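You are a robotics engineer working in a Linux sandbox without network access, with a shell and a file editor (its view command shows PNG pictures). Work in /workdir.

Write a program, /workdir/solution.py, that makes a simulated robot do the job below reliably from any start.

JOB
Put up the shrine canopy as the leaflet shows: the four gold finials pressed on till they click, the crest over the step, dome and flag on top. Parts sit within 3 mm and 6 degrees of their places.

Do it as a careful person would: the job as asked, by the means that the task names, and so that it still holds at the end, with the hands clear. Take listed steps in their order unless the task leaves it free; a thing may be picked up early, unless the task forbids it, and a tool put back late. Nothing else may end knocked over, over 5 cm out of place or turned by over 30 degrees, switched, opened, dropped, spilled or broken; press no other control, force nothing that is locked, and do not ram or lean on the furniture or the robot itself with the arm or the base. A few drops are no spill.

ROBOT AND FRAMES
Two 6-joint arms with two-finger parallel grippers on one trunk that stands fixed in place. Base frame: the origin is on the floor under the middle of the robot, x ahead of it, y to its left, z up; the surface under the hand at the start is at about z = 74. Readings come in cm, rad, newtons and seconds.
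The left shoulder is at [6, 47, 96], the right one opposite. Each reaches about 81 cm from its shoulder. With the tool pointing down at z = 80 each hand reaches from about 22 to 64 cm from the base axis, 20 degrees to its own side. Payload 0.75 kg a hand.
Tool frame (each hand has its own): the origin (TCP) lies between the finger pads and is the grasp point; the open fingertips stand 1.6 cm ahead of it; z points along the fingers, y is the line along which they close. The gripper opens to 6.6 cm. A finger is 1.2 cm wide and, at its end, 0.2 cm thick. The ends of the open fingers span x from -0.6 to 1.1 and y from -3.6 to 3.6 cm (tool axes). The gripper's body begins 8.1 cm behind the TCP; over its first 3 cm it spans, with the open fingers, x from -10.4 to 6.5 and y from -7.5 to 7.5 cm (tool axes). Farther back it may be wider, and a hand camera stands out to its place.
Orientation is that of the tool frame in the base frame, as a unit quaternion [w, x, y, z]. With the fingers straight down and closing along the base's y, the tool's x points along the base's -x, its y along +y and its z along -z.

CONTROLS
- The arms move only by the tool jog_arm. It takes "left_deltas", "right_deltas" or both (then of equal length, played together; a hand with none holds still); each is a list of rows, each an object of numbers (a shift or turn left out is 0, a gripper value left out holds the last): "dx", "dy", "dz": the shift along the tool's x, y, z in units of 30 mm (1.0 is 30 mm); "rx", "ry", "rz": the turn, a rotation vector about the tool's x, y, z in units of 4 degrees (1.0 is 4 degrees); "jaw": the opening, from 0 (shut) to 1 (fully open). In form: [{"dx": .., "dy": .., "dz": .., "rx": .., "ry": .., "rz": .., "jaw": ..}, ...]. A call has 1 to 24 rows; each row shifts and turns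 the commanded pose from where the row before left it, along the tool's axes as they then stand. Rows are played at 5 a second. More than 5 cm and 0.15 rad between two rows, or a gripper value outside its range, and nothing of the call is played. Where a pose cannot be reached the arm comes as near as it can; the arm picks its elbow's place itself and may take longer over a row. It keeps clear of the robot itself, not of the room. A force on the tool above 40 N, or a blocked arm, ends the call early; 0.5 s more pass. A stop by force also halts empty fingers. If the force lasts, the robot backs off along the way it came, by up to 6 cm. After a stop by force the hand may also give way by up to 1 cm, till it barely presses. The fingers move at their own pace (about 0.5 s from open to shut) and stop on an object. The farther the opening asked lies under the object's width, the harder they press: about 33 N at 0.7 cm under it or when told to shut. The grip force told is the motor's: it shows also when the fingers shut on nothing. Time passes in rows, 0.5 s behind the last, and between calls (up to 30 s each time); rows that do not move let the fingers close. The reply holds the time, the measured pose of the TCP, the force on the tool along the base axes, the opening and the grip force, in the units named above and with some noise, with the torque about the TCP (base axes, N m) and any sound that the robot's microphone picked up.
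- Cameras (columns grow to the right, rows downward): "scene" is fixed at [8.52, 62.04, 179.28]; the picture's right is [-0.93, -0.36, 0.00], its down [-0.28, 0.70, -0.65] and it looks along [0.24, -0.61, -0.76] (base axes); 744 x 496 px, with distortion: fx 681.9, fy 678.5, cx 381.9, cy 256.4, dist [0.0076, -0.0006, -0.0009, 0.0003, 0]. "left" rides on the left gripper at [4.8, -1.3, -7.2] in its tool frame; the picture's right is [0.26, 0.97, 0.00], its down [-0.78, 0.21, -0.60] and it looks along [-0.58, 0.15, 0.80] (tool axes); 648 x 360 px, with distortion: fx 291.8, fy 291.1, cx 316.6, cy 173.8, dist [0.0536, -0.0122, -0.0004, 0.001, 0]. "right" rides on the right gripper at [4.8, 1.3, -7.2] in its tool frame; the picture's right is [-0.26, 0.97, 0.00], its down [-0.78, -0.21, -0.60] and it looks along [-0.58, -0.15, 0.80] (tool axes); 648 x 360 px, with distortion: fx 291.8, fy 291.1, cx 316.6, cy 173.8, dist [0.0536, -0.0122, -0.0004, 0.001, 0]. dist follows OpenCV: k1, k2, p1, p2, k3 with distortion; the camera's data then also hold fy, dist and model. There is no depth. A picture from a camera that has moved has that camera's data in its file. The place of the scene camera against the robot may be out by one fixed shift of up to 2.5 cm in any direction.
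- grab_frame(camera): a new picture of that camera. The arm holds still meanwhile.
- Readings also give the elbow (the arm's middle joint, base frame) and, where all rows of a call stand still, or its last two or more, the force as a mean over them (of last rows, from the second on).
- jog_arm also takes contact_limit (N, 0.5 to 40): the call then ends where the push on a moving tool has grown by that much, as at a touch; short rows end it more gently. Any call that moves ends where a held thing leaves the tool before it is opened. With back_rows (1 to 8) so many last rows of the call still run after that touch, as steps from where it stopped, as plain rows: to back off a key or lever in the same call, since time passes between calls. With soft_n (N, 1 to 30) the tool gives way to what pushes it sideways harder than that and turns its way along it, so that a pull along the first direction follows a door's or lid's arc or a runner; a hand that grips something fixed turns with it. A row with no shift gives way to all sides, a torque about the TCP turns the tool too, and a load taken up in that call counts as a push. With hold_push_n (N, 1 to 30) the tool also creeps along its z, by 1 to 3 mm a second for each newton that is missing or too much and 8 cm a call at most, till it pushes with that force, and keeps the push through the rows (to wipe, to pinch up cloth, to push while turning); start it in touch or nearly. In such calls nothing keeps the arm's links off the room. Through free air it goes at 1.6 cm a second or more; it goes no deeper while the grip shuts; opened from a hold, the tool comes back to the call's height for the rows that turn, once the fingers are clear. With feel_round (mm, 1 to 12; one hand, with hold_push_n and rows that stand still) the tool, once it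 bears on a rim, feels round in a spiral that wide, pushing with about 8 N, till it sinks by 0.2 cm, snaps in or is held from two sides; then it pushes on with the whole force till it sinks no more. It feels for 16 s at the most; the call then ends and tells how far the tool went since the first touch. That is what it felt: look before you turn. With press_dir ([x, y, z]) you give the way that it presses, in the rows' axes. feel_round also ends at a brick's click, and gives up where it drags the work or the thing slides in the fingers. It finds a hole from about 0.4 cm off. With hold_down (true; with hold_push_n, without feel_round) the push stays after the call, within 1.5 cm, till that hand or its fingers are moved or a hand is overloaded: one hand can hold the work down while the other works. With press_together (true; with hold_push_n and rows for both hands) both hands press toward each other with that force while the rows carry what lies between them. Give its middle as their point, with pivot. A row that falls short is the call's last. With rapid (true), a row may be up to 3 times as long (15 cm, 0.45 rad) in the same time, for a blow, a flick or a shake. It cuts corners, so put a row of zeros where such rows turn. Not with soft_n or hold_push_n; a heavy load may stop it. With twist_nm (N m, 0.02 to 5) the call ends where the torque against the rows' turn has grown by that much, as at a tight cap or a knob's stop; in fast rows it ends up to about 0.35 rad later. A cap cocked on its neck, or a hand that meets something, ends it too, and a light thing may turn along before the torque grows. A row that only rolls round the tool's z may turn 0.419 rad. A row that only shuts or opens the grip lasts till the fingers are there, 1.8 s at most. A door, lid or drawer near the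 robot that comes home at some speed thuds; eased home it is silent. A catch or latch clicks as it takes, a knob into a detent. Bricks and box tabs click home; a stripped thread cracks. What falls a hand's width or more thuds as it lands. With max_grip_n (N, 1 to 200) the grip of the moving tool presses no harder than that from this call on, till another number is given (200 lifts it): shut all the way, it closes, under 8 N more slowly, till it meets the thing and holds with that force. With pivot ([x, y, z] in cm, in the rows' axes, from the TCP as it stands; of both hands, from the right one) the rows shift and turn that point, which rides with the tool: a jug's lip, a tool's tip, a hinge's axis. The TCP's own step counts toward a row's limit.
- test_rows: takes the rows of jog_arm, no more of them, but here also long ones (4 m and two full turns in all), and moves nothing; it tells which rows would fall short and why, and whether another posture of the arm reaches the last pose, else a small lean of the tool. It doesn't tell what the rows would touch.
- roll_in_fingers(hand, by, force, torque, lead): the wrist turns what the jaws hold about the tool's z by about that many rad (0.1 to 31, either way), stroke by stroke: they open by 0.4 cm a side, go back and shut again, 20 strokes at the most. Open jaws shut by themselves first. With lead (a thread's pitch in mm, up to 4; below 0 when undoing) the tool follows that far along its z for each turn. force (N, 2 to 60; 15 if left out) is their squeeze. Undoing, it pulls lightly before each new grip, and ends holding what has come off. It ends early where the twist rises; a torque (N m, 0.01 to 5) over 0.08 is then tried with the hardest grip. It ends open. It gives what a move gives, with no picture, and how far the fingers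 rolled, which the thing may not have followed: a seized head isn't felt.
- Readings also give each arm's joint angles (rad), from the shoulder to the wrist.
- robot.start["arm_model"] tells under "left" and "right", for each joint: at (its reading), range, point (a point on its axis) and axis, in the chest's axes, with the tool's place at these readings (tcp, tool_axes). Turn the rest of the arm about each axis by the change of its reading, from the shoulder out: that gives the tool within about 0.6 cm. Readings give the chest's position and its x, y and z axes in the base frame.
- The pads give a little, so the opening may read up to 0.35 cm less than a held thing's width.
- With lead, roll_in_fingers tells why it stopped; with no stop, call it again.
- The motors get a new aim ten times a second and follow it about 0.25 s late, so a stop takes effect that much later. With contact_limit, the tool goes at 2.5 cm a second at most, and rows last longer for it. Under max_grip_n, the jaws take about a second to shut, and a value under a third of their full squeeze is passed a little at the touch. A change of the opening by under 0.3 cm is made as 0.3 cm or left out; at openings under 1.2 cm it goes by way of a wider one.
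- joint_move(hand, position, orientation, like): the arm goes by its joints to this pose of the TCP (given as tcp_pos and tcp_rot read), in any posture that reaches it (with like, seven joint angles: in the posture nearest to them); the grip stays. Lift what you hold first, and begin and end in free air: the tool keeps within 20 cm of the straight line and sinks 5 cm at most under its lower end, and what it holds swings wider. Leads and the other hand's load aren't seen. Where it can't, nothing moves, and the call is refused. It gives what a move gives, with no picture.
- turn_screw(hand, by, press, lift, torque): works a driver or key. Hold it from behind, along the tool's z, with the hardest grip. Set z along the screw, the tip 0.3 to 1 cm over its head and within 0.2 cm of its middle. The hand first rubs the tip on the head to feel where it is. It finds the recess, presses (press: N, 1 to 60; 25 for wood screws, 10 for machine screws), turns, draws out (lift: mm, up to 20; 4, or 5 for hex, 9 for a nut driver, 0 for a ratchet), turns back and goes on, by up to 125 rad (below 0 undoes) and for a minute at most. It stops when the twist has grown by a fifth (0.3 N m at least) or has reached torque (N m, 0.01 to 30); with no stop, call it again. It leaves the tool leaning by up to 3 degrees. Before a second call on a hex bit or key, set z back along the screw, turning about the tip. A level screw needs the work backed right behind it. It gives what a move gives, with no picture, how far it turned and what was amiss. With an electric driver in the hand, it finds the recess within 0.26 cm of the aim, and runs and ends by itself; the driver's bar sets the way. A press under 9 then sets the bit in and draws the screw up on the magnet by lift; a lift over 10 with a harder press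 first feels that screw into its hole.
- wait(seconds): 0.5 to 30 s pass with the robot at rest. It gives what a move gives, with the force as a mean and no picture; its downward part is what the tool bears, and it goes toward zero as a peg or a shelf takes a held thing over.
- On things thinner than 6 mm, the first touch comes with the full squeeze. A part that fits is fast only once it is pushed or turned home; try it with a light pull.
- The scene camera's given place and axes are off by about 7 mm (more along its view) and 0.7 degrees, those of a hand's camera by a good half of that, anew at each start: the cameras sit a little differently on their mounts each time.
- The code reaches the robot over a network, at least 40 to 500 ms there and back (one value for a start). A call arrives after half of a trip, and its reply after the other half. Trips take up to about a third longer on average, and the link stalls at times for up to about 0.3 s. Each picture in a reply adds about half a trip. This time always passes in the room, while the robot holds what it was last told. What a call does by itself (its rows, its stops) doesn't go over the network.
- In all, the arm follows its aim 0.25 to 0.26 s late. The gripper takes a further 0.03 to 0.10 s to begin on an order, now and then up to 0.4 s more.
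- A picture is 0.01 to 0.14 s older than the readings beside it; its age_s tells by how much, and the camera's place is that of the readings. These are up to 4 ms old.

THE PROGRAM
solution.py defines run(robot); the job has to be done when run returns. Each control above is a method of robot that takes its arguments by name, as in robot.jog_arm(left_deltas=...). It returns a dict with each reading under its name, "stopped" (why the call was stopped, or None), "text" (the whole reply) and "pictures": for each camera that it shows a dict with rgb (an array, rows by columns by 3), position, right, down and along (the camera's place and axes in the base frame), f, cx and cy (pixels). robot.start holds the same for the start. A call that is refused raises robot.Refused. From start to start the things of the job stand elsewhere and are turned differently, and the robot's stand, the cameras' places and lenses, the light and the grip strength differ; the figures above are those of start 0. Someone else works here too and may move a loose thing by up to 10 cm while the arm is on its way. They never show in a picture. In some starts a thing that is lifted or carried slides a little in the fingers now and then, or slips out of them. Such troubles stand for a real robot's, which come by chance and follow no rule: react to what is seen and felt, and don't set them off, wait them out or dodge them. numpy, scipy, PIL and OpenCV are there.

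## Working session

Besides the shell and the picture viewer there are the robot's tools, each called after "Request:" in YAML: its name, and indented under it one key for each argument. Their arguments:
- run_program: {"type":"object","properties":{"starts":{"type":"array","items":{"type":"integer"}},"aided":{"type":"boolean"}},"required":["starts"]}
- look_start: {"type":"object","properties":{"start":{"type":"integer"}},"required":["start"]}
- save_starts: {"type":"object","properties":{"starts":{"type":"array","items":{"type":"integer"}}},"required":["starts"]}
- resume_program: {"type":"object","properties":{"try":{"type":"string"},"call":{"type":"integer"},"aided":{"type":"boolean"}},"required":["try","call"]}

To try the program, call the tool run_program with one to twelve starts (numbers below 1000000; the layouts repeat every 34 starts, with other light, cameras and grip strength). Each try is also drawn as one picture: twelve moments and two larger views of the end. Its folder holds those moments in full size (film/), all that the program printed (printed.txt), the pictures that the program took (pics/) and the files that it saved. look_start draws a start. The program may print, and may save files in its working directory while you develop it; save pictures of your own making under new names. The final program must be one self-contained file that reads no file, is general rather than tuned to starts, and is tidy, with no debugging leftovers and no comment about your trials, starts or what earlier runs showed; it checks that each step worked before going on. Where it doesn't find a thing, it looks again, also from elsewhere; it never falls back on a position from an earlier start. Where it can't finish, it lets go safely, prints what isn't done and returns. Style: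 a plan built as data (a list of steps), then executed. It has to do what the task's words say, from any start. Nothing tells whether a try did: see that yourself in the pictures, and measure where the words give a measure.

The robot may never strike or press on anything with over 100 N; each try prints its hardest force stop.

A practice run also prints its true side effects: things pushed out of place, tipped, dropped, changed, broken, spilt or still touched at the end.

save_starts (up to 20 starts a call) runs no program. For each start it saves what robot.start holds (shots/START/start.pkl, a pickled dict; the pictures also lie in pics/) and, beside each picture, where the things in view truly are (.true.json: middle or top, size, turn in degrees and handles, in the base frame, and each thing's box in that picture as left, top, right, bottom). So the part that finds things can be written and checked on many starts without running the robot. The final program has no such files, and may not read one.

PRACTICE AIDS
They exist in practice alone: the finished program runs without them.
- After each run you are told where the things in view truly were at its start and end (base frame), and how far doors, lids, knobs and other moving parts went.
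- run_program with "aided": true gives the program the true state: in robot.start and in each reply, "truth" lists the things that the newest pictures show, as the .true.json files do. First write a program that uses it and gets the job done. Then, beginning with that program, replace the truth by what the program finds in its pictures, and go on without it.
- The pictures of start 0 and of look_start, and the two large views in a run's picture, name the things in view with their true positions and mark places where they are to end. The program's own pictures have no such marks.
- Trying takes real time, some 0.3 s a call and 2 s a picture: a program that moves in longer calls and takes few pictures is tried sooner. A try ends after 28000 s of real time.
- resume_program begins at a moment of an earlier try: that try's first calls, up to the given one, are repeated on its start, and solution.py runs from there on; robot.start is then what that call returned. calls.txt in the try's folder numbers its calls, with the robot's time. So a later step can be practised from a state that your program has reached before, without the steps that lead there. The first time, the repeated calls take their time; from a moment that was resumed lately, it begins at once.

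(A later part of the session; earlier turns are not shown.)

```bash
cd /workdir && cat src/00_head.py src/10_maths.py src/20_shapes.py
```

```text
"""Put up the shrine canopy with two arms and their hand cameras.

The program keeps a model of the table: every part as a few convex pieces, and a
Kalman filter over their poses and the errors of both arms, fed by the edges in each
picture. Grasps, hand-overs and paths are planned in that model. The job itself is the
list PLAN at the end of the file. Lengths are in cm, angles in rad unless noted.
"""
from collections import Counter
from contextlib import suppress
from dataclasses import dataclass
from functools import cache
from itertools import product

import cv2
import numpy as np
from numpy.linalg import inv, norm
from scipy.sparse.csgraph import dijkstra
from scipy.spatial.transform import Rotation

cv2.setNumThreads(1)
RNG = np.random.default_rng(0)
DEG = np.pi / 180
TABLE = 74.0
HANDS = ("left", "right")
OTHER = {"left": "right", "right": "left"}


class Trouble(Exception):
    """A step did not go as planned; it may be tried again."""


class NoWay(Trouble):
    """No grasp or path was found."""


class Astray(Trouble):
    """A thing is not where the model has it."""

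    def __init__(self, thing):
        super().__init__(f"the {thing.name} is not where it was")
        self.thing = thing


# ---------------------------------------------------------------- poses and kinematics

def turn(axis, angle):
    """Pose(s) turned about a coordinate axis (0, 1, 2 for x, y, z)."""
    angle = np.asarray(angle, float)
    i, j = (axis + 1) % 3, (axis + 2) % 3
    pose = np.tile(np.eye(4), angle.shape + (1, 1))
    pose[..., i, i] = pose[..., j, j] = np.cos(angle)
    pose[..., j, i] = np.sin(angle)
    pose[..., i, j] = -np.sin(angle)
    return pose


def shift(x, y=None, z=None):
    """Pose(s) shifted by a vector, or by three coordinates."""
    vector = np.asarray(x, float) if y is None else np.stack(np.broadcast_arrays(x, y, z), -1)
    pose = np.tile(np.eye(4), vector.shape[:-1] + (1, 1))
    pose[..., :3, 3] = vector
    return pose


def from_twist(twist):
    pose = shift(twist[:3])
    pose[:3, :3] = Rotation.from_rotvec(twist[3:]).as_matrix()
    return pose


def to_twist(pose):
    return np.r_[pose[:3, 3], Rotation.from_matrix(pose[:3, :3]).as_rotvec()]


def apply(pose, points):
    """Points (n, 3) moved by a pose, or by each of a stack of poses."""
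    return np.asarray(points) @ pose[..., :3, :3].swapaxes(-1, -2) + pose[..., None, :3, 3]


def adjoint(pose):
    """Maps a twist in the pose's own frame to the same twist in the outer frame."""
    rot, out = pose[:3, :3], np.zeros((6, 6))
    out[:3, :3] = out[3:, 3:] = rot
    out[:3, 3:] = np.cross(pose[:3, 3], rot.T).T
    return out


def unit(vector):
    return vector / (norm(vector, axis=-1, keepdims=True) + 1e-12)


def wrap(angle):
    return (angle + np.pi) % (2 * np.pi) - np.pi


def heading(vector):
    return np.arctan2(vector[..., 1], vector[..., 0])


def lean_of(pose):
    return np.arccos(np.clip(pose[..., 2, 2], -1, 1))


def between(start, goal, share):
    """The pose a share of the way from one to another."""
    return start @ from_twist(share * to_twist(inv(start) @ goal))


def apart_by(start, goal):
    """How far the rim of a board moves between two poses."""
    twist = to_twist(inv(start) @ goal)
    return norm(twist[:2]) + 10 * abs(twist[5])


SHOULDER = {"left": np.array([6.0, 47.0, 96.0]), "right": np.array([6.0, -47.0, 96.0])}
MIRROR = {"left": np.array([-1, 1, 1, -1, 1, -1]), "right": np.ones(6)}
JOINT_AXES = (2, 1, 1, 2, 1, 2)
UPPER_ARM, FOREARM, HAND_LENGTH = np.array([5.955, 0.0, 30.0]), 30.0, 19.974
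JOINT_LOW = np.array([-3.05, -1.81, 0.2, -3.05, -1.83, -3.05])
JOINT_HIGH = np.array([3.05, 1.22, 3.1, 3.05, 2.19, 3.05])


def links(hand, joints):
    """Frames of the six joints, and last that of the tool, for joint angles (..., 6)."""
    joints = np.asarray(joints) * MIRROR[hand]
    steps = (SHOULDER[hand], (0, 0, 0), UPPER_ARM, (0, 0, FOREARM), (0, 0, 0), (0, 0, 0))
    frames, frame = [], np.eye(4)
    for k, (step, axis) in enumerate(zip(steps, JOINT_AXES)):
        frame = frame @ shift(step) @ turn(axis, joints[..., k])
        frames.append(frame)
    return frames + [frame @ shift(0, 0, HAND_LENGTH)]


def forward(hand, joints):
    return links(hand, joints)[-1]


def jacobian(hand, joints):
    """Twist of the tool, in its own frame, for each joint's turn."""
    frames = links(hand, joints)
    back = inv(frames[-1])
    columns = [adjoint(back @ frame)[:, 3 + axis] for frame, axis in zip(frames, JOINT_AXES)]
    return np.array(columns).T * MIRROR[hand]


def inverse(hand, tool, flip=False):
    """Joint angles (elbow up) for tool poses, and the reach that is left to the wrist."""
    wrist = tool[..., :3, 3] - HAND_LENGTH * tool[..., :3, 2] - SHOULDER[hand]
    upper, crook = norm(UPPER_ARM), np.arctan2(UPPER_ARM[0], UPPER_ARM[2])
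    span = norm(wrist, axis=-1)
    bend = np.arccos(np.clip((span ** 2 - upper ** 2 - FOREARM ** 2) / (2 * upper * FOREARM), -1, 1))
    waist = heading(wrist)
    pitch = (np.arctan2(norm(wrist[..., :2], axis=-1), wrist[..., 2]) - crook
             - np.arctan2(FOREARM * np.sin(bend), upper + FOREARM * np.cos(bend)))
    rest = turn(1, -pitch - bend - crook) @ turn(2, -waist) @ tool
    roll, nod = heading(rest[..., :3, 2]), lean_of(rest)
    spin = np.arctan2(rest[..., 2, 1], -rest[..., 2, 0])
    half = np.where(flip, np.pi, 0.0)
    joints = [waist, pitch, bend + crook, wrap(roll + half), np.where(flip, -nod, nod), wrap(spin + half)]
    return np.stack(joints, -1) * MIRROR[hand], upper + FOREARM - span


# ---------------------------------------------------------------- shapes of the things

ANY, RED, ORANGE, YELLOW, GREEN, BLUE, WOOD, WHITE, DARK, ROBOT, GLARE = range(11)
SIDES = 20


@dataclass
class Piece:
    """A convex piece between two polygons.

    Its kind tells which edges show: all ("flat"), rims and outline ("round"), only the
    upper polygon ("print", which has no bulk) or none ("blank").
    """
    lower: np.ndarray
    upper: np.ndarray
    colour: int
    kind: str = "flat"

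    def hull(self):
        """The two polygons, with a cone widened to a cylinder."""
        if self.kind != "round":
            return self.lower, self.upper
        radius = max(self.lower[0, 0], self.upper[0, 0])
        return ring(radius, self.lower[0, 2]), ring(radius, self.upper[0, 2])


def ring(radius, z, x=0.0, y=0.0):
    angle = np.arange(SIDES) * 2 * np.pi / SIDES
    return np.c_[x + 1.005 * radius * np.cos(angle), y + 1.005 * radius * np.sin(angle), np.full(SIDES, z)]


def square(x0, x1, y0, y1, z):
    return np.array([(x0, y0, z), (x1, y0, z), (x1, y1, z), (x0, y1, z)], float)


def box(x0, x1, y0, y1, z0, z1, colour, kind="flat"):
    return [Piece(square(x0, x1, y0, y1, z0), square(x0, x1, y0, y1, z1), colour, kind)]


def lathe(start, *steps):
    """Turned body from a start (radius, z) and steps (radius, z, colour)."""
    points = [start] + [step[:2] for step in steps]
    return [Piece(ring(*a), ring(*b), step[2], "round")
            for a, b, step in zip(points, points[1:], steps) if b[1] > a[1]]


def plate(outline, colour, half=0.3, kind="flat"):
    """Upright plate with a convex outline of (x, z) points."""
    faces = [np.array([(x, y, z) for x, z in outline], float) for y in (half, -half)]
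    return [Piece(*faces, colour, kind)]


def mirrored(half):
    return list(half) + [(-x, z) for x, z in reversed(half) if x]


def spot(x, y, z, radius, colour=DARK):
    return [Piece(ring(radius, z, x, y), ring(radius, z + 0.004, x, y), colour, "print")]


def slot(x, y, z, length, width):
    return box(x - length / 2, x + length / 2, y - width / 2, y + width / 2, z, z + 0.004, DARK, "print")


def moved(pieces, pose):
    return [Piece(apply(pose, p.lower), apply(pose, p.upper), p.colour, p.kind) for p in pieces]


def planes_of(a, b):
    """Outward normals and offsets of the sides, then of the two ends, padded to one length."""
    caps = [np.cross(c, np.roll(c, -1, 0)).sum(0) for c in (a, b)]
    normals = unit(np.vstack([np.cross(np.roll(a + b, -1, 0) - a - b, b - a), caps]))
    anchors = np.vstack([a, a[0], b[0]])
    normals *= np.sign(((anchors - (a + b).mean(0) / 2) * normals).sum(1))[:, None]
    return np.c_[normals, (normals * anchors).sum(1)][np.minimum(np.arange(SIDES + 2), len(a) + 1)]


def ball_round(points):
    middle = (points.min(0) + points.max(0)) / 2
    return np.r_[middle, norm(points - middle, axis=1).max()]


class Shape:
    """Pieces made ready for ray casts, distance tests and edge tracking."""

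    def __init__(self, pieces):
        self.pieces = pieces
        self.corners = np.vstack([np.vstack([p.lower, p.upper]) for p in pieces])
        self.colours = np.array([p.colour for p in pieces])
        self.solid = np.array([p.kind != "print" for p in pieces])
        self.planes = np.array([planes_of(p.lower, p.upper) for p in pieces])
        self.hulls = np.array([planes_of(*p.hull()) for p in pieces])
        self.balls = np.array([ball_round(np.vstack(p.hull())) for p in pieces])
        self.middle, self.radius = ball_round(self.corners)[:3], ball_round(self.corners)[3]
        marks, spacing = [np.zeros((0, 9))], min(0.4, self.radius / 14)
        for k, piece in enumerate(pieces):
            a, b, n = piece.lower, piece.upper, len(piece.lower)
            along_a, along_b = np.roll(a, -1, 0) - a, np.roll(b, -1, 0) - b
            edges = [(b[i], along_b[i], i, n + 1, 0) for i in range(n) if piece.kind != "blank"]
            if piece.kind in ("flat", "round"):
                edges += [(a[i], along_a[i], i, n, 0) for i in range(n)]
                edges += [(a[i], b[i] - a[i], i, (i - 1) % n, piece.kind == "round") for i in range(n)]
            for start, along, one, two, smooth in edges:
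                count = int(np.clip(norm(along) / spacing, 1, 30))
                points = start + np.outer((np.arange(count) + 0.5) / count, along)
                rest = [*unit(along), k * (SIDES + 2) + one, k * (SIDES + 2) + two, smooth]
                marks.append(np.c_[points, np.tile(rest, (count, 1))])
        marks = np.vstack(marks)
        self.points, self.tangents = marks[:, :3], marks[:, 3:6]
        self.faces, self.smooth = marks[:, 6:8].astype(int), marks[:, 8] > 0


# Parts have their origin where they seat, x to the right, y to the back and z up.
CORNERS = [(-7.4, 5.9), (7.4, 5.9), (-7.4, -5.9), (7.4, -5.9)]
TRAY_TOP, PLINTH_TOP, PILLAR_TOP, ROOF_TOP, HUB_TOP, DOME_TOP = 2.0, 2.8, 12.2, 1.0, 3.4, 5.0
UPRIGHT = turn(0, 90 * DEG)
DOME_HOLE = (-8, -9.5)

SHAPES = {name: Shape(pieces) for name, pieces in {
    "plinth": box(-9.5, 9.5, -8, 8, 0, PLINTH_TOP - 0.01, ANY)
    + box(-9.5, 9.5, -8, 8, PLINTH_TOP - 0.01, PLINTH_TOP, RED)
    + box(-3.5, 3.5, -9.8, -8, 0, 1.4, YELLOW)
    + [p for x, y in CORNERS for p in spot(x, y, PLINTH_TOP, 0.64)]
    + slot(0, 5.9, PLINTH_TOP, 10.08, 0.68)
    + slot(-7.4, 0, PLINTH_TOP, 0.68, 6.48) + slot(7.4, 0, PLINTH_TOP, 0.68, 6.48)
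    + [Piece(ring(3.2, PLINTH_TOP), ring(3.2, PLINTH_TOP + 0.004), ANY, "blank")],
    "roof": box(-9.5, 9.5, -8, 8, 0, ROOF_TOP - 0.01, ANY)
    + box(-9.5, 9.5, -8, 8, ROOF_TOP - 0.01, ROOF_TOP, RED)
    + lathe((3.4, ROOF_TOP), (3.4, 1.13, GREEN), (2.6, 1.52, GREEN), (2.6, HUB_TOP, YELLOW))
    + [p for x, y in CORNERS for p in spot(x, y, ROOF_TOP, 0.44)]
    + slot(0, -6.8, ROOF_TOP, 4.08, 0.68) + spot(0, 0, HUB_TOP, 0.84),
    "screen": plate(mirrored([(6, 0)] + [(6 * np.cos(a), 8.2 + 2.6 * np.sin(a))
                                         for a in np.arange(5) * 18 * DEG] + [(0, 10.8)]), BLUE)
    + plate(mirrored([(5, -1.4), (5, 0)]), BLUE)
    + [Piece(*(apply(shift(0, y, 5.4) @ UPRIGHT, ring(3.9, 0)) for y in (-0.3, -0.304)), ANY, "blank")]
    + moved(spot(0, 0, 0.305, 0.48, RED), shift(0, 0, 5.4) @ UPRIGHT),
    "railing": plate(mirrored([(4.4, 2.66), (4.4, 3.8)]), WHITE) + plate(mirrored([(4.4, 0), (4.4, 0.74)]), WHITE)
    + plate(mirrored([(3.2, -1.4), (3.2, 0)]), WHITE) + plate(mirrored([(4.15, 0.74), (4.15, 2.66)]), ANY, 0.25, "blank"),
    "crest": plate(mirrored([(4.2, 0), (4.2, 1.0), (3.2, 2.0), (2.2, 2.1)]), YELLOW)
    + plate(mirrored([(2.2, 2.1), (1.3, 3.3), (0, 4.2)]), YELLOW) + plate(mirrored([(2, -1), (2, 0)]), YELLOW),
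    "pillar": lathe((0.45, -1.4), (0.6, -1.25, GREEN), (0.6, 0, GREEN), (1.1, 0, GREEN), (1.1, 1.15, GREEN),
                    (0.8, 1.5, YELLOW), (1.04, 1.8, YELLOW), (1.08, 2.25, RED), (0.78, 3.45, RED),
                    (0.97, 3.68, YELLOW), (0.83, 3.98, YELLOW), (0.83, 9.78, GREEN), (0.99, 10.05, YELLOW),
                    (0.76, 10.4, YELLOW), (0.95, 11.0, RED), (1.1, 11.4, GREEN), (1.1, PILLAR_TOP, GREEN),
                    (0.4, PILLAR_TOP, YELLOW), (0.4, 14.0, YELLOW), (0.2, 14.2, YELLOW)),
    "finial": lathe((0.97, 0), *[(r, z, YELLOW) for r, z in (
        (0.97, 0.2), (0.8, 0.42), (1.05, 1.0), (1.05, 1.72), (0.47, 2.3), (0.66, 2.5), (0.03, 3.42))]),
    "dome": lathe((0.65, -1.2), (0.8, -1.05, YELLOW), (0.8, 0, YELLOW), (2.25, 0, YELLOW), (2.25, 0.28, YELLOW),
                  (2.64, 0.9, WHITE), (2.78, 1.7, WHITE), (2.57, 2.6, WHITE), (1.99, 3.4, WHITE), (1.19, 4.0, WHITE),
                  (0.75, 4.4, YELLOW), (0.9, 4.75, YELLOW), (0.8, DOME_TOP, YELLOW)) + spot(0, 0, DOME_TOP, 0.29),
    "flag": lathe((0.15, -1.4), (0.25, -1.3, YELLOW), (0.25, 0, YELLOW), (0.64, 0, ORANGE), (0.64, 1.3, ORANGE),
                  (0.25, 1.6, ORANGE), (0.25, 5.5, YELLOW))
    + plate([(0.2, 2.7), (3.35, 2.45), (1.85, 3.65), (0.2, 3.9)], ORANGE, 0.06)
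    + plate([(0.2, 3.9), (1.85, 3.65), (2.85, 3.95), (0.2, 5.45)], ORANGE, 0.06),
    "parts tray": box(-12, 12, -14, 14, 0, TRAY_TOP, WOOD),
    "roof tray": box(-12, 12, -14, 14, 0, TRAY_TOP, WOOD)
    + spot(*DOME_HOLE, TRAY_TOP, 0.84) + spot(-2, -9.5, TRAY_TOP, 0.29),
}.items()}

TURNED = ("pillar", "finial", "dome")

# The things that stand loose on the table, and where the other parts come in the two trays.
KIT = {
    "parts tray": [("screen", 0, 11)] + [("railing", x, -3.5) for x in (-6, 6)]
    + [(name, x, y) for name, y in (("pillar", 4), ("finial", -10.5)) for x in (-8.4, -2.8, 2.8, 8.4)],
    "roof tray": [("roof", 0, 5), ("crest", 6.6, -9.5)],
    "plinth": [], "dome": [], "flag": [],
}
BOARDS = ("parts tray", "roof tray", "plinth")

# Room to keep clear of: the leaning leaflet, the finished shrine, and the table before it is known.
BACKDROP = Shape(moved(box(0, 10, -90, 90, 0, 34, ANY, "blank"), turn(1, 28 * DEG)))
SHRINE = Shape(box(-9.5, 9.5, -9.8, 8, 0, 20, ANY, "blank"))
UNKNOWN = Shape(box(20, 80, -80, 60, TABLE, TABLE + 17, ANY, "blank"))

# The gripper in the tool frame; the finger is the one at +y, with the jaws shut.
FINGER = ([Piece(square(-0.6, 0.65, 0, 0.25, 1.6), square(-3.1, 2.3, 0.1, 2.65, -4.5), ROBOT, "blank")]
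          + box(-3.1, 2.5, 0.1, 2.65, -7.5, -4.5, ROBOT, "blank"))
FINGERS = [Shape(FINGER), Shape(moved(FINGER, np.diag([1.0, -1.0, 1.0, 1.0])))]
PALM = Shape([p for sides in ((-3.3, 1.8, -7.5, 7.5, -10, -7.5), (-10.4, -3.3, -2.3, 2.3, -14, -9.3),
                              (-3.8, 3.4, -3.2, 3.2, -23, -10), (1.8, 6.5, -2.6, 2.6, -9.3, -6.8))
              for p in box(*sides, ROBOT, "blank")])
ARM = Shape(box(-2.6, 2.6, -2.6, 2.6, -FOREARM, 0, ROBOT, "blank"))


def arm_shapes(frames, gap):
    """Fingers, palm and forearm, placed by the frames of an arm's joints and tool."""
    tool = frames[-1]
    return [(FINGERS[0], tool @ shift(0, gap / 2, 0)), (FINGERS[1], tool @ shift(0, -gap / 2, 0)), (PALM, tool),
            (ARM, frames[3])]
```

```bash
cd /workdir && cat src/50_room.py src/60_rig.py
```

```text
# ---------------------------------------------------------------- free room and paths

def fill(piece, radius, across, deep, layers):
    """Balls along the faces of a four-sided piece, in layers given as shares of its height."""
    balls = []
    for share in layers:
        low, _, high, _ = piece.lower + share * (piece.upper - piece.lower)
        size = min(radius, 0.55 * (high - low)[:2].min() + 0.05)
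        inset = np.minimum(0.85 * size, (high - low) / 2)
        balls += [[*(low + inset + (high - low - 2 * inset) * (x, y, 0)), size]
                  for x, y in product(np.linspace(0, 1, across), np.linspace(0, 1, deep))]
    return np.array(balls)


FINGER_BALLS = np.vstack([fill(FINGER[0], 1.4, 3, 1, (0.03, 0.14, 0.27, 0.44, 0.65, 0.9)), fill(FINGER[1], 1.4, 3, 1, (0.45,))])
PALM_BALLS = np.vstack([fill(piece, *grid) for piece, grid in zip(PALM.pieces, (
    (0.7, 4, 7, (0.24, 0.76)), (1.5, 3, 2, (0.25, 0.75)), (2.5, 2, 2, (0.1, 0.35, 0.6, 0.85)), (1.4, 2, 2, (0.5,))))])
ARM_BALLS = np.array([(0, 0, -z, 3.4) for z in range(2, 32, 5)], float)


def carried(balls, pose):
    centres = apply(pose, balls[:, :3])
    return np.concatenate([centres, np.broadcast_to(balls[:, 3:], centres.shape[:-1] + (1,))], -1)


def hand_balls(gap):
    finger = FINGER_BALLS + (0, gap / 2, 0, 0)
    return np.vstack([finger, finger * (1, -1, 1, 1), PALM_BALLS])


def shape_balls(shape):
    cells = np.round(shape.points / max(1.0, shape.radius / 6)).astype(int)
    points = shape.points[np.unique(cells, axis=0, return_index=True)[1]]
    return np.c_[points, np.full(len(points), 0.3)]


def solve(hand, tools, near=None):
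    """Joint angles for tool poses, and how awkward they are (infinite if out of reach)."""
    options, costs = [], []
    for flip in (False, True):
        joints, reach = inverse(hand, tools, flip)
        spare = np.minimum(joints - JOINT_LOW, JOINT_HIGH - joints).min(-1)
        cost = (0.25 * joints[..., 3] ** 2 + 6 * np.maximum(0, 0.5 - np.abs(joints[..., 4])) + 0.05 * joints[..., 5] ** 2
                + 0.05 * np.maximum(0, 7 - reach) ** 2 + 5 * np.maximum(0, 0.25 - spare))
        if near is not None:
            cost = np.abs(joints - near).sum(-1)
        options.append(joints)
        costs.append(np.where((reach > (0.9 if near is None else 0.2)) & (spare > (0.07 if near is None else 0)), cost, np.inf))
    return np.where((costs[0] <= costs[1])[..., None], *options), np.minimum(*costs)


class Room:
    """The free room for one arm, with what it holds, among the table and some shapes."""

    def __init__(self, hand, placed, gap, load=()):
        self.hand, self.scene = hand, Scene(placed, hulls=True)
        self.balls = np.vstack([hand_balls(gap)] + [carried(shape_balls(shape), pose) for shape, pose in load])

    def at(self, joints, limit=2.5):
        frames = links(self.hand, joints)
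        balls = np.concatenate([carried(self.balls, frames[-1]), carried(ARM_BALLS, frames[3])], -2)
        return np.minimum(self.scene.room(balls, limit), (balls[..., 2] - balls[..., 3]).min(-1) - TABLE + 0.25)

    def passes(self, start, goal, margin, ends):
        """Whether the joint-linear move keeps a margin; it may be less close to tight ends."""
        count = int(np.abs(goal - start) @ (45, 45, 35, 15, 22, 10) / 1.6) + 2
        joints = start + np.linspace(0, 1, count)[:, None] * (goal - start)
        need = np.full(count, margin)
        for end, room in ends:
            need = np.minimum(need, room - 0.15 + 0.15 * np.abs(joints - end) @ (15, 15, 12, 5, 7, 3))
        return all((self.at(joints[part]) >= need[part]).all() for part in (slice(2, None, 5), slice(None)) if len(joints[part]))

    def path(self, start, goal):
        """Postures, up to the goal, between which joint-linear moves are free."""
        ends = list(zip((start, goal), self.at(np.array([start, goal]))))
        lifts = shift([(0, 0, 5), (0, 0, 10), (0, 0, 16)])
        nearby = []
        for end in (start, goal):
            tool = forward(self.hand, end)
            inward = shift(unit(SHOULDER[self.hand] - tool[:3, 3]) * (7, 7, 0))
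            tools = np.concatenate([lifts @ tool, lifts @ inward @ tool, lifts @ tool @ shift(0, 0, -7)])
            joints, apart = solve(self.hand, tools, end)
            nearby.append(joints[apart < 2.5])
        share = RNG.uniform(0, 1, (40, 1))
        middle = start + share * (goal - start) + RNG.normal((0, -0.4, -0.1, 0, 0, 0), (0.3, 0.3, 0.3, 0.3, 0.4, 0.5), (40, 6))
        vias = np.clip(np.vstack(nearby + [middle]), JOINT_LOW + 0.05, JOINT_HIGH - 0.05)
        nodes = np.vstack([start, goal, vias[self.at(vias) > 1.2]])
        for margin in (1.8, 0.8):
            lengths = np.abs(nodes[:, None] - nodes) @ (3, 3, 2, 1, 1, 0.5) + 0.5
            free = set()
            for _ in range(150):
                distance, before = dijkstra(np.where(np.isfinite(lengths), lengths, 0), indices=1, return_predecessors=True)
                if np.isinf(distance[0]):
                    break
                route = [0]
                while route[-1] != 1:
                    route.append(before[route[-1]])
                for a, b in zip(route, route[1:]):
                    if (a, b) not in free and not self.passes(nodes[a], nodes[b], margin, ends):
                        lengths[a, b] = lengths[b, a] = np.inf
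                        break
                    free.add((a, b))
                else:
                    return nodes[route[1:]]
        raise NoWay(f"no free way for the {self.hand} arm")


# ---------------------------------------------------------------- moving the arms

DOWN = np.diag([-1.0, 1.0, -1.0, 1.0])
HOME = {hand: inverse(hand, shift(SHOULDER[hand] + (20, 0, 12)) @ DOWN)[0] for hand in HANDS}
BASES = [(Shape(box(-16, 9, -11, 11, -24, -13, ROBOT, "blank") + box(-6, 6, -6, 6, -13, 6, ROBOT, "blank")),
          shift(SHOULDER[hand])) for hand in HANDS] + [(Shape(box(0, 16.5, -47, 47, TABLE, 89.5, ROBOT, "blank")), np.eye(4))]
MASSES = ((1, 0.55 * UPPER_ARM, 0.8), (2, (0, 0, 12), 0.35), (3, (0, 0, -5), 0.45), (5, (0, 0, 8), 0.8))
FULL_GAP = 6.6


def friction_band(hand, joints):
    """Middle and half width of the band, beyond its aim, in which each joint comes to rest."""
    frames, torque = links(hand, joints), np.zeros(6)
    for link, centre, mass in MASSES:
        point = apply(frames[link], [centre])[0]
        for k in range(link + 1):
            torque[k] += np.cross(point - frames[k][:3, 3], (0, 0, -0.0981 * mass)) @ frames[k][:3, JOINT_AXES[k]]
    torque *= MIRROR[hand]
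    middle = np.array([0, 2.5, 0, 0, 0, 0]) + torque * (0, 2.9, 1.5, 10, 9, 0)
    half = np.array([2.1, 8.6, 6.0, 2.5, 3.5, 2.0]) + np.abs(torque) * (0, 1.5, 0, 0, 0, 0)
    return middle / 1000, half / 1000


def rows_between(start, goal):
    """Rows for jog_arm, none of them longer than one of its units."""
    units = np.repeat([3.0, 4 * DEG], 3)
    count = int(norm(to_twist(inv(start) @ goal) / units)) + 1
    poses = [between(start, goal, k / count) for k in range(count + 1)]
    return [dict(zip(("dx", "dy", "dz", "rx", "ry", "rz"), (to_twist(inv(a) @ b) / units).tolist()))
            for a, b in zip(poses, poses[1:])]


class Rig:
    """The robot's controls, in terms of true poses in the model."""

    def __init__(self, robot):
        self.robot, self.world = robot, World(robot.start)
        self.aim, self.reply = dict(self.world.joints), robot.start
        self.backdrop, self.snaps = shift(52, 0, TABLE), 0
        self.view, self.sights, self.vouched = None, [], None

    def call(self, control, **arguments):
        try:
            reply = getattr(self.robot, control)(**arguments)
        except self.robot.Refused as refusal:
            raise NoWay(f"{control} was refused: {refusal}") from None
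        self.world.read(reply)
        self.reply = reply
        self.snaps += "snap" in str(reply.get("heard"))
        if reply["stopped"] or "out of reach" in reply["text"]:
            self.aim = dict(self.world.joints)
            raise Trouble(reply["stopped"] or "an arm fell short of its aim")

    def posture(self, hand):
        return self.world.joints[hand] + self.world.errors[hand][0]

    def held(self, hand):
        return next((thing for thing in self.world.things if thing.parent == hand), None)

    def obstacles(self, without):
        """All that is in the way but the arms and some things."""
        world = self.world
        return (world.placed([t for t in world.things if t not in without]) + BASES + [(BACKDROP, self.backdrop)]
                + [(UNKNOWN, np.eye(4))] * world.blind())

    def room(self, hand, more=()):
        world, back = self.world, inv(self.world.tool(hand))
        load = [(shape, back @ pose) for shape, pose in world.placed(world.family(hand))]
        placed = self.obstacles(world.family(hand)) + world.robot_shapes(OTHER[hand]) + list(more)
        return Room(hand, placed, world.gap[hand], load)

    def aims(self, hand, postures):
        """Aims that lead through true postures, each after one that takes up the joints' slack."""
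        aims, before, aim = [], self.world.joints[hand], self.aim[hand]
        for joints in np.asarray(postures) - self.world.errors[hand][0]:
            middle, half = friction_band(hand, joints)
            way = np.clip((joints - before) / 0.004, -1, 1)
            lead = way * half - middle + (1 - np.abs(way)) * np.clip(aim - before + middle, -half, half)
            aims.append((before + lead, joints + lead))
            before, aim = joints, joints + lead
        return aims

    def swing(self, hand, aim):
        """Move by the joints. A move that is refused is made in halves, and at last by jogging."""
        tool = forward(hand, aim)
        try:
            self.call("joint_move", hand=hand, position=tool[:3, 3].tolist(), like=np.insert(aim, 2, 0).tolist(),
                      orientation=np.roll(Rotation.from_matrix(tool[:3, :3]).as_quat(), 1).tolist())
            self.aim[hand] = aim
        except NoWay:
            if np.abs(aim - self.aim[hand]).max() < 0.2:
                self.play(hand, [aim])
            else:
                self.swing(hand, (self.aim[hand] + aim) / 2)
                self.swing(hand, aim)

    def travel(self, hand, goal):
        """Go to a posture on a free path."""
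        for posture in self.room(hand).path(self.posture(hand), goal):
            start = self.posture(hand)
            tools = forward(hand, np.array([start, (start + posture) / 2, posture]))[:, :3, 3]
            bulge = tools[1] - (tools[0] + tools[2]) / 2
            parts = 1 + int(max(norm(bulge) / 9, -bulge[2] / 2.5))
            for part in range(1, parts + 1):
                self.swing(hand, self.aims(hand, [start + (posture - start) * part / parts])[0][1])
        self.rest()

    def park(self, hand):
        if np.abs(self.posture(hand) - HOME[hand]).max() > 0.15:
            self.travel(hand, HOME[hand])

    def rest(self):
        self.call("wait", seconds=0.5)

    def play(self, hand, aims, pause=1):
        """Jog through aims, and let the arm come to rest."""
        tools = forward(hand, np.array([self.aim[hand], *aims]))
        rows = [row for a, b in zip(tools, tools[1:]) for row in rows_between(a, b)] + [{}] * pause
        for first in range(0, len(rows), 24):
            self.call("jog_arm", **{f"{hand}_deltas": rows[first:first + 24]})
        self.aim[hand] = aims[-1]

    def relax(self, hand):
        """Take all push off the tool, and leave it where it is."""
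        joints = self.world.joints[hand]
        self.play(hand, [joints - friction_band(hand, joints)[0]])

    def glide(self, hand, goal, step=1.0, pivot=(0, 0, 0)):
        """Take the tool straight to a pose nearby; a turn is about a point in its frame."""
        now, lever = self.world.tool(hand), shift(pivot)
        twist = to_twist(inv(now @ lever) @ goal @ lever)
        count = int(max(norm(twist[:3]), norm(twist[3:]) * 20) / step) + 1
        model = inv(now) @ forward(hand, self.posture(hand))
        postures = [self.posture(hand)]
        for share in np.arange(1, count + 1) / count:
            joints, apart = solve(hand, now @ lever @ from_twist(share * twist) @ inv(lever) @ model, postures[-1])
            if apart > 1.2:
                raise Trouble(f"the {hand} arm cannot follow a straight line there")
            postures.append(joints)
        pairs = self.aims(hand, postures[1:])
        self.play(hand, [pairs[0][0]] + [aim for _, aim in pairs])

    def nudge(self, hand, step, pause=1):
        """Shift the aim without turning it, which disturbs the arm least."""
        count = int(norm(step) / 0.4) + 1
        tools = shift(np.outer(np.arange(1, count + 1) / count, step)) @ forward(hand, self.aim[hand])
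        aims, apart = solve(hand, tools, self.aim[hand])
        if apart.max() > 1.2:
            raise Trouble(f"the {hand} arm cannot reach on")
        self.play(hand, aims, pause)

    def jaws(self, hand, gap):
        self.call("jog_arm", **{f"{hand}_deltas": [{"jaw": float(np.clip(gap / FULL_GAP, 0, 1))}, {}]})

    def look(self, *hands):
        """Take pictures and fit the model to them."""
        world, self.sights = self.world, []
        for hand in hands:
            picture = self.robot.grab_frame(camera=hand)["pictures"][hand]
            tool = camera_pose(picture) @ inv(world.lens[hand].mount)
            world.joints[hand] = world.refine(hand, world.joints[hand], tool)
            self.view = View(hand, world.lens[hand], picture["rgb"])
            self.sights.append(world.update(self.view))

    def shows(self, thing):
        """Whether the last look bears out the thing's pose; None if it doesn't tell."""
        matched, expected = np.sum([self.world.tally(seen, thing) for seen in self.sights], 0)
        if expected < 14 or 0.3 <= matched / expected <= 0.45:
            return None
        return bool(matched > 0.45 * expected)

    def insist(self, *things):
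        """Raise if the last look speaks against a thing, unless other views have just vouched for it."""
        for thing in things:
            if thing is not self.vouched and self.shows(thing) is False:
                raise Astray(thing)
```

```bash
cd /workdir && cat src/65_scout.py src/70_grasps.py
```

```text
# ---------------------------------------------------------------- looking round

class Scout(Rig):
    """Brings the cameras to where they are needed, and finds what is lost."""

    def __init__(self, robot):
        super().__init__(robot)
        self.visited, self.surveyed = {hand: [self.posture(hand)] for hand in HANDS}, False

    def viewpoints(self, hand, target, distances, steepness=-1.0, work=()):
        """Postures that show a point from different sides, and how awkward each is.

        They leave room for the other arm to bring its tool to the poses in work.
        """
        mount = self.world.mount(hand)
        turns = np.array([turn(2, way * DEG) @ turn(1, -tilt * DEG) @ DOWN @ turn(2, roll * DEG) for way, tilt, roll
                          in product(range(0, 360, 20), range(0, 106, 15), (-90, -45, 0, 45, 90, 160, 200))])
        tools = np.concatenate([shift(target) @ turns @ shift(-apply(mount, [(0, -0.15 * d, d)])[0]) for d in distances])
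        sight = (tools @ mount)[:, :3, 3] - target
        joints, cost = solve(hand, tools)
        cost += 0.15 * np.abs(joints - self.posture(hand)).sum(1) + np.where(unit(sight)[:, 2] > steepness, 0, np.inf)
        order = np.argsort(cost)[:min(400, np.isfinite(cost).sum())]
        if len(order):
            other = [shape for joints in solve(OTHER[hand], np.reshape(work, (-1, 4, 4)))[0]
                     for shape in arm_shapes(links(OTHER[hand], joints), FULL_GAP)]
            order = order[self.room(hand, other).at(joints[order]) > 2.4]
        cells = np.c_[heading(sight) // 0.7, unit(sight)[:, 2] // 0.3, norm(sight, axis=1) // 7][order]
        best = order[np.sort(np.unique(cells, axis=0, return_index=True)[1])]
        return joints[best], cost[best]

    def go_to_best(self, hand, postures, costs):
        for k in np.argsort(costs)[:3]:
            with suppress(NoWay):
                if norm(postures[k] - self.posture(hand)) > 0.01:
                    self.travel(hand, postures[k])
                return

    def watch(self, hand, thing, other, point=(0, 0, 0), stay=0.0, work=()):
        """Bring a camera to where it tells most about a point of a thing against another frame."""
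        world = self.world
        target = apply(world.pose(thing), [(np.array(point) + thing.shape.middle) / 2])[0]
        postures, costs = self.viewpoints(hand, target, (16, 23, 32, 45), work=work)
        postures, costs = np.vstack([self.posture(hand), postures[:24]]), np.r_[stay, costs[:24] + 1]
        kept = world.snapshot()
        world.loosen(thing, spread(0.2, 0.2, 2, 2))
        weights = (1, 1, 0.5, 3, 3, 0 if thing.name in TURNED else 4)
        doubts = [norm(world.foresee(hand, joints, thing, other, point) * weights) for joints in postures]
        world.restore(kept)
        self.go_to_best(hand, postures, np.log(doubts) + 0.06 * costs)

    def scan(self, hand, target, distance):
        """Look down on a point from a posture unlike the former ones, and seek there what is lost."""
        world = self.world
        self.park(OTHER[hand])
        postures, costs = self.viewpoints(hand, np.r_[target, TABLE], (distance, 1.25 * distance), 0.6)
        novelty = norm(postures[:, None] - self.visited[hand], axis=2).min(1)
        self.go_to_best(hand, postures, 0.5 * costs - np.minimum(novelty, 1.2))
        self.visited[hand].append(self.posture(hand))
        self.look(hand)
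        for thing in world.things:
            if thing.parent is None and thing.lost and (thing.name in BOARDS or not world.blind()):
                locate(world, self.view, thing)

    def nearest_hand(self, point):
        free = [hand for hand in HANDS if not self.held(hand)]
        return min(free, key=lambda hand: norm(SHOULDER[hand][:2] - point[:2]))

    def relocate(self, thing):
        """Take another pose for a loose thing if that suits the last picture clearly better."""
        world = self.world
        before, worth = world.snapshot(), worth_of(*world.tally(self.sights[-1], thing))
        world.put(thing, NOWHERE, None, SEATED)
        if locate(world, self.view, thing, max(20, 1.2 * worth + 12)):
            log('   relocated', thing.name, worth, world.pose(thing)[:3, 3], lean_of(thing.pose) * 57)
            return True
        world.restore(before)
        return False

    def confirm(self, thing):
        """Look at a thing from other sides; tell whether it is where the model has it."""
        hand, votes = self.nearest_hand(self.world.pose(thing)[:, 3]), []
        self.park(OTHER[hand])
        while len(votes) < 4 and votes.count(True) < 2 and votes.count(False) < 2:
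            self.watch(hand, thing, hand, stay=np.inf)
            self.look(hand)
            if thing.parent is None and thing.name not in BOARDS and self.relocate(thing):
                votes = [None] * len(votes)
            votes.append(self.shows(thing))
        log('   confirm', thing.name, votes)
        return votes.count(True) >= max(1, votes.count(False))

    def find(self, thing):
        """Make sure of a thing; if need be search the table for it, first where it was last."""
        world, misses = self.world, 0
        while thing.lost or not self.confirm(thing):
            if not thing.lost:
                near = thing.last_seen
                world.lose(thing)
                thing.last_seen = near if misses else thing.last_seen
            middle = 46 if world.blind() else world.trays_x()
            targets = [np.array([middle + x, y]) for x in (-12, 10) for y in (-20, -45, 5, -65, 30)]
            if thing.last_seen is not None:
                targets = [thing.last_seen] * 3 + sorted(targets, key=lambda target: norm(target - thing.last_seen))
            if misses >= 2 * len(targets):
                raise Trouble(f"the {thing.name} is nowhere to be seen")
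            target, misses = targets[misses % len(targets)], misses + 1
            self.scan(self.nearest_hand(target), target, 30)

    def survey(self):
        """Find all things; the views from many postures also tell the errors of the arms."""
        world = self.world
        if self.surveyed:
            return
        for hand in HANDS:
            self.park(hand)
        for hand, y in (("left", 25), ("left", 0), ("right", -20), ("right", -45)):
            self.scan(hand, (46, y), 42)
        for name in BOARDS:
            if world.named(name).lost:
                self.find(world.named(name))
        self.backdrop = shift(world.trays_x() + 17, 0, TABLE)
        for hand, tray in zip(HANDS[::-1], BOARDS[1::-1]):
            for name in (tray, "plinth") * 3:
                self.scan(hand, world.named(name).pose[:2, 3] - RNG.uniform((0, -5), (12, 5)), 28)
                if self.shows(world.named(name)) is False:
                    self.find(world.named(name))
        for name in ("flag", "dome"):
            self.find(world.named(name))
            self.backdrop[0, 3] = max(self.backdrop[0, 3], world.named(name).pose[0, 3] + 8)
        self.surveyed = True


# ---------------------------------------------------------------- grasps

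ROUND, FACES = range(0, 360, 15), (0, 180)
# Two widths leave little room for the fingers: the wall between a slot and the plinth's edge, and the flag's collar.
WALL, COLLAR = 1.76, 1.3
# Point between the pads, its lead over the TCP, width, sides, leans from the part's axis, cost.
GRASP_FAMILIES = {
    "plinth": [((x, y, PLINTH_TOP - 0.35), 1.35, WALL, sides, range(0, 41, 10), 0)
               for x, y, sides in ((0, 7.12, FACES), (-8.62, 0, (90, 270)), (8.62, 0, (90, 270)))],
    "screen": [((0, 0, 8.3), 0, 0.6, FACES, range(0, 46, 15), 0)]
    + [((sign * x, 0, z), lead, 0.6, (side,), leans, cost) for side, sign in ((0, -1), (180, 1)) for x, z, lead, leans, cost
       in ((3.4, 7.6, 0, range(15, 91, 15), 0.3), (4.9, 7.6, 0.5, range(45, 91, 15), 1.2), (3.8, 4, 0, range(45, 121, 15), 0.6))],
    "railing": [((0, 0, 2.6), 0.3, 0.6, FACES, range(0, 61, 15), 0)]
    + [((x, 0, 3.25), 1.1, 0.6, FACES, (0, 8, 16), 1.0) for x in (-3, -1.5, 0, 1.5, 3)]
    + [((x, 0, 2.6), 0.3, 0.6, (side,), range(0, 106, 15), 0.6) for side, x in ((0, -2.8), (180, 2.8))],
    "crest": [((0, 0, 1.9), 0.4, 0.6, FACES, range(0, 61, 15), 0)]
    + [((x, 0, 1.2), 0.8, 0.6, (side,), range(30, 121, 15), 1.0) for side, x in ((0, -2.5), (180, 2.5))],
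    "pillar": [((0, 0, 11.8), 0, 2.2, ROUND, range(0, 91, 15), 0.6), ((0, 0, 6.9), 0, 1.7, ROUND, range(45, 121, 15), 0),
               ((0, 0, 0.6), 0.3, 2.2, ROUND, range(90, 151, 30), 1.5)],
    "roof": [((0, 0, 2.6), 0.9, 5.2, ROUND, range(0, 46, 15), 0)],
    "finial": [((0, 0, 1.35), 0.7, 2.1, ROUND, range(0, 121, 15), 0)],
    "dome": [((0, 0, 4.75), 1.25, 1.8, ROUND, range(0, 31, 15), 0), ((0, 0, 1.6), 0.4, 5.4, ROUND, range(0, 166, 15), 6.0),
             ((0, 0, -0.65), 1.2, 1.6, ROUND, range(105, 181, 15), 0)],
    "flag": [((0, 0, 0.65), 1.15, COLLAR, ROUND, range(0, 136, 15), 0), ((0, 0, 4.4), 0.5, 0.5, FACES, range(0, 91, 15), 1.0),
             ((0, 0, 0.35), 1.4, COLLAR, ROUND, (45, 55, 65, 75), 0.8), ((0, 0, 0.65), 1.3, COLLAR, ROUND, (80, 90, 100), 0.8),
             ((0, 0, 0.95), 1.4, COLLAR, ROUND, (105, 115, 125, 135), 0.8)],
}
SYMMETRY = {name: turn(2, np.array(ROUND if name in TURNED else FACES if name == "railing" else (0,)) * DEG)
            for name in GRASP_FAMILIES}
# How deep each part goes into its seat.
DEPTH = {"plinth": 0, "screen": 1.4, "railing": 1.4, "pillar": 1.4, "roof": 2.0,
         "finial": 1.0, "crest": 1.0, "dome": 1.2, "flag": 1.4}
BACK_OFF, HAND_OVER = 5.0, 5.0


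def opening(width):
    return min(FULL_GAP, width + {WALL: 0.5, COLLAR: 0.8}.get(width, 1.5))


@dataclass
class Grasps:
    """Poses of the tool in a part's frame; those of one kind differ by a symmetry of the part."""
    tools: np.ndarray
    widths: np.ndarray
    costs: np.ndarray
    kinds: np.ndarray

    def best_of_kind(self, costs):
        best = np.full(self.kinds.max() + 1, np.inf)
        np.minimum.at(best, self.kinds, costs)
        return best[self.kinds]


@cache
def grasps_of(name):
    found, kinds, part = [], {}, Scene([(SHAPES[name], np.eye(4))], hulls=True)
    for point, lead, width, sides, leans, cost in GRASP_FAMILIES[name]:
        for side, lean, roll in product(sides, leans, FACES):
            if lean == 0 and roll:
                continue
            tool = shift(point) @ turn(2, side * DEG) @ turn(1, -lean * DEG) @ DOWN @ turn(2, roll * DEG) @ shift(0, 0, -lead)
            balls = carried(hand_balls(opening(width)), tool @ shift(0, 0, [0, -1.5, -3]))
            if width == WALL or part.room(balls).min() > 0.1:
                kind = (point[0] * (-1 if side else 1), point[2], lean, roll) if len(SYMMETRY[name]) > 1 else len(found)
                found.append((tool, width, cost, kinds.setdefault(kind, len(kinds))))
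    return Grasps(*map(np.array, zip(*found)))


def access(hand, name, pose, tools, widths, obstacles):
    """How awkward it is to take a part from a pose, or to leave it there, with each grasp."""
    at = pose @ tools
    joints, cost = solve(hand, at)
    others = [solve(hand, near, joints) for near in (at @ shift(0, 0, -BACK_OFF), shift(0, 0, DEPTH[name] + 2) @ at)]
    for posture, apart in others:
        cost += np.where((apart < 1.1) & (posture[:, 4] * joints[:, 4] > 0.03), 0, np.inf)
    cost += 1.2 * lean_of(at @ DOWN) ** 2
    for width in np.unique(widths):
        mine = np.nonzero((widths == width) & np.isfinite(cost))[0]
        room = Room(hand, obstacles, opening(width))
        for postures, ample in ((joints, 1.0), (others[0][0], 1.5), (others[1][0], 1.2), ((joints + others[0][0]) / 2, 1.2)):
            if len(mine):
                lack = np.maximum(0, ample - room.at(postures[mine], 1.5))
                cost[mine] += np.where(lack < 1.12, 1.2 * lack ** 2 + 25 * np.maximum(0, lack - 0.9), np.inf)
                mine = mine[lack < 1.12]
    return cost


def leanings(part):
    """How a part may be leant as it is taken, and what that costs: a plate has play in its slot."""
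    leans = (0, 4.5, -4.5) if part.name in ("screen", "railing") and part.parent is not None else (0,)
    return [(shift(0, 0, -0.7) @ turn(0, lean * DEG) @ shift(0, 0, 0.7), abs(lean) / 3) for lean in leans]


def clash(name, tool, width):
    """For each grasp, how much it is in the way of another hand that holds the part."""
    grasps, half = grasps_of(name), opening(width) / 2
    angle = np.arccos(np.clip(grasps.tools[:, :3, 2] @ tool[:3, 2], -1, 1))
    cost = np.where(angle > 50 * DEG, 0.5 * np.maximum(0, 2.2 - angle) ** 2, np.inf)
    hand = [(FINGERS[0], shift(0, half, 0)), (FINGERS[1], shift(0, -half, 0)), (PALM, np.eye(4)),
            (FINGERS[0], shift(0, width / 2, 0)), (FINGERS[1], shift(0, -width / 2, 0))]
    scene = Scene([(shape, tool @ pose) for shape, pose in hand])
    for other in np.unique(grasps.widths):
        mine = np.nonzero((grasps.widths == other) & np.isfinite(cost))[0]
        if len(mine):
            balls = np.vstack([hand_balls(opening(other)), hand_balls(other)[:len(FINGER_BALLS) * 2]])
            free = scene.room(carried(balls + np.outer(np.clip(-0.1 * balls[:, 2], 0, 0.8), (0, 0, 0, 1)), grasps.tools[mine]))
            cost[mine] += np.where(free > 0.6, np.maximum(0, 2.2 - free) ** 2, np.inf)
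    return cost


@cache
def clash_of(name, index):
    grasps = grasps_of(name)
    return grasps.best_of_kind(clash(name, grasps.tools[index], grasps.widths[index]))


def with_hand_over(name, values):
    """What it costs to seat a part from each grasp if it may pass to the other hand once more."""
    grasps, better = grasps_of(name), dict(values)
    for hand in HANDS:
        theirs = values[OTHER[hand]]
        firsts = np.unique(grasps.kinds, return_index=True)[1]
        for index in firsts[theirs[firsts] < 2 * HAND_OVER + theirs.min()]:
            better[hand] = np.minimum(better[hand], theirs[index] + HAND_OVER + clash_of(name, index))
    return better
```

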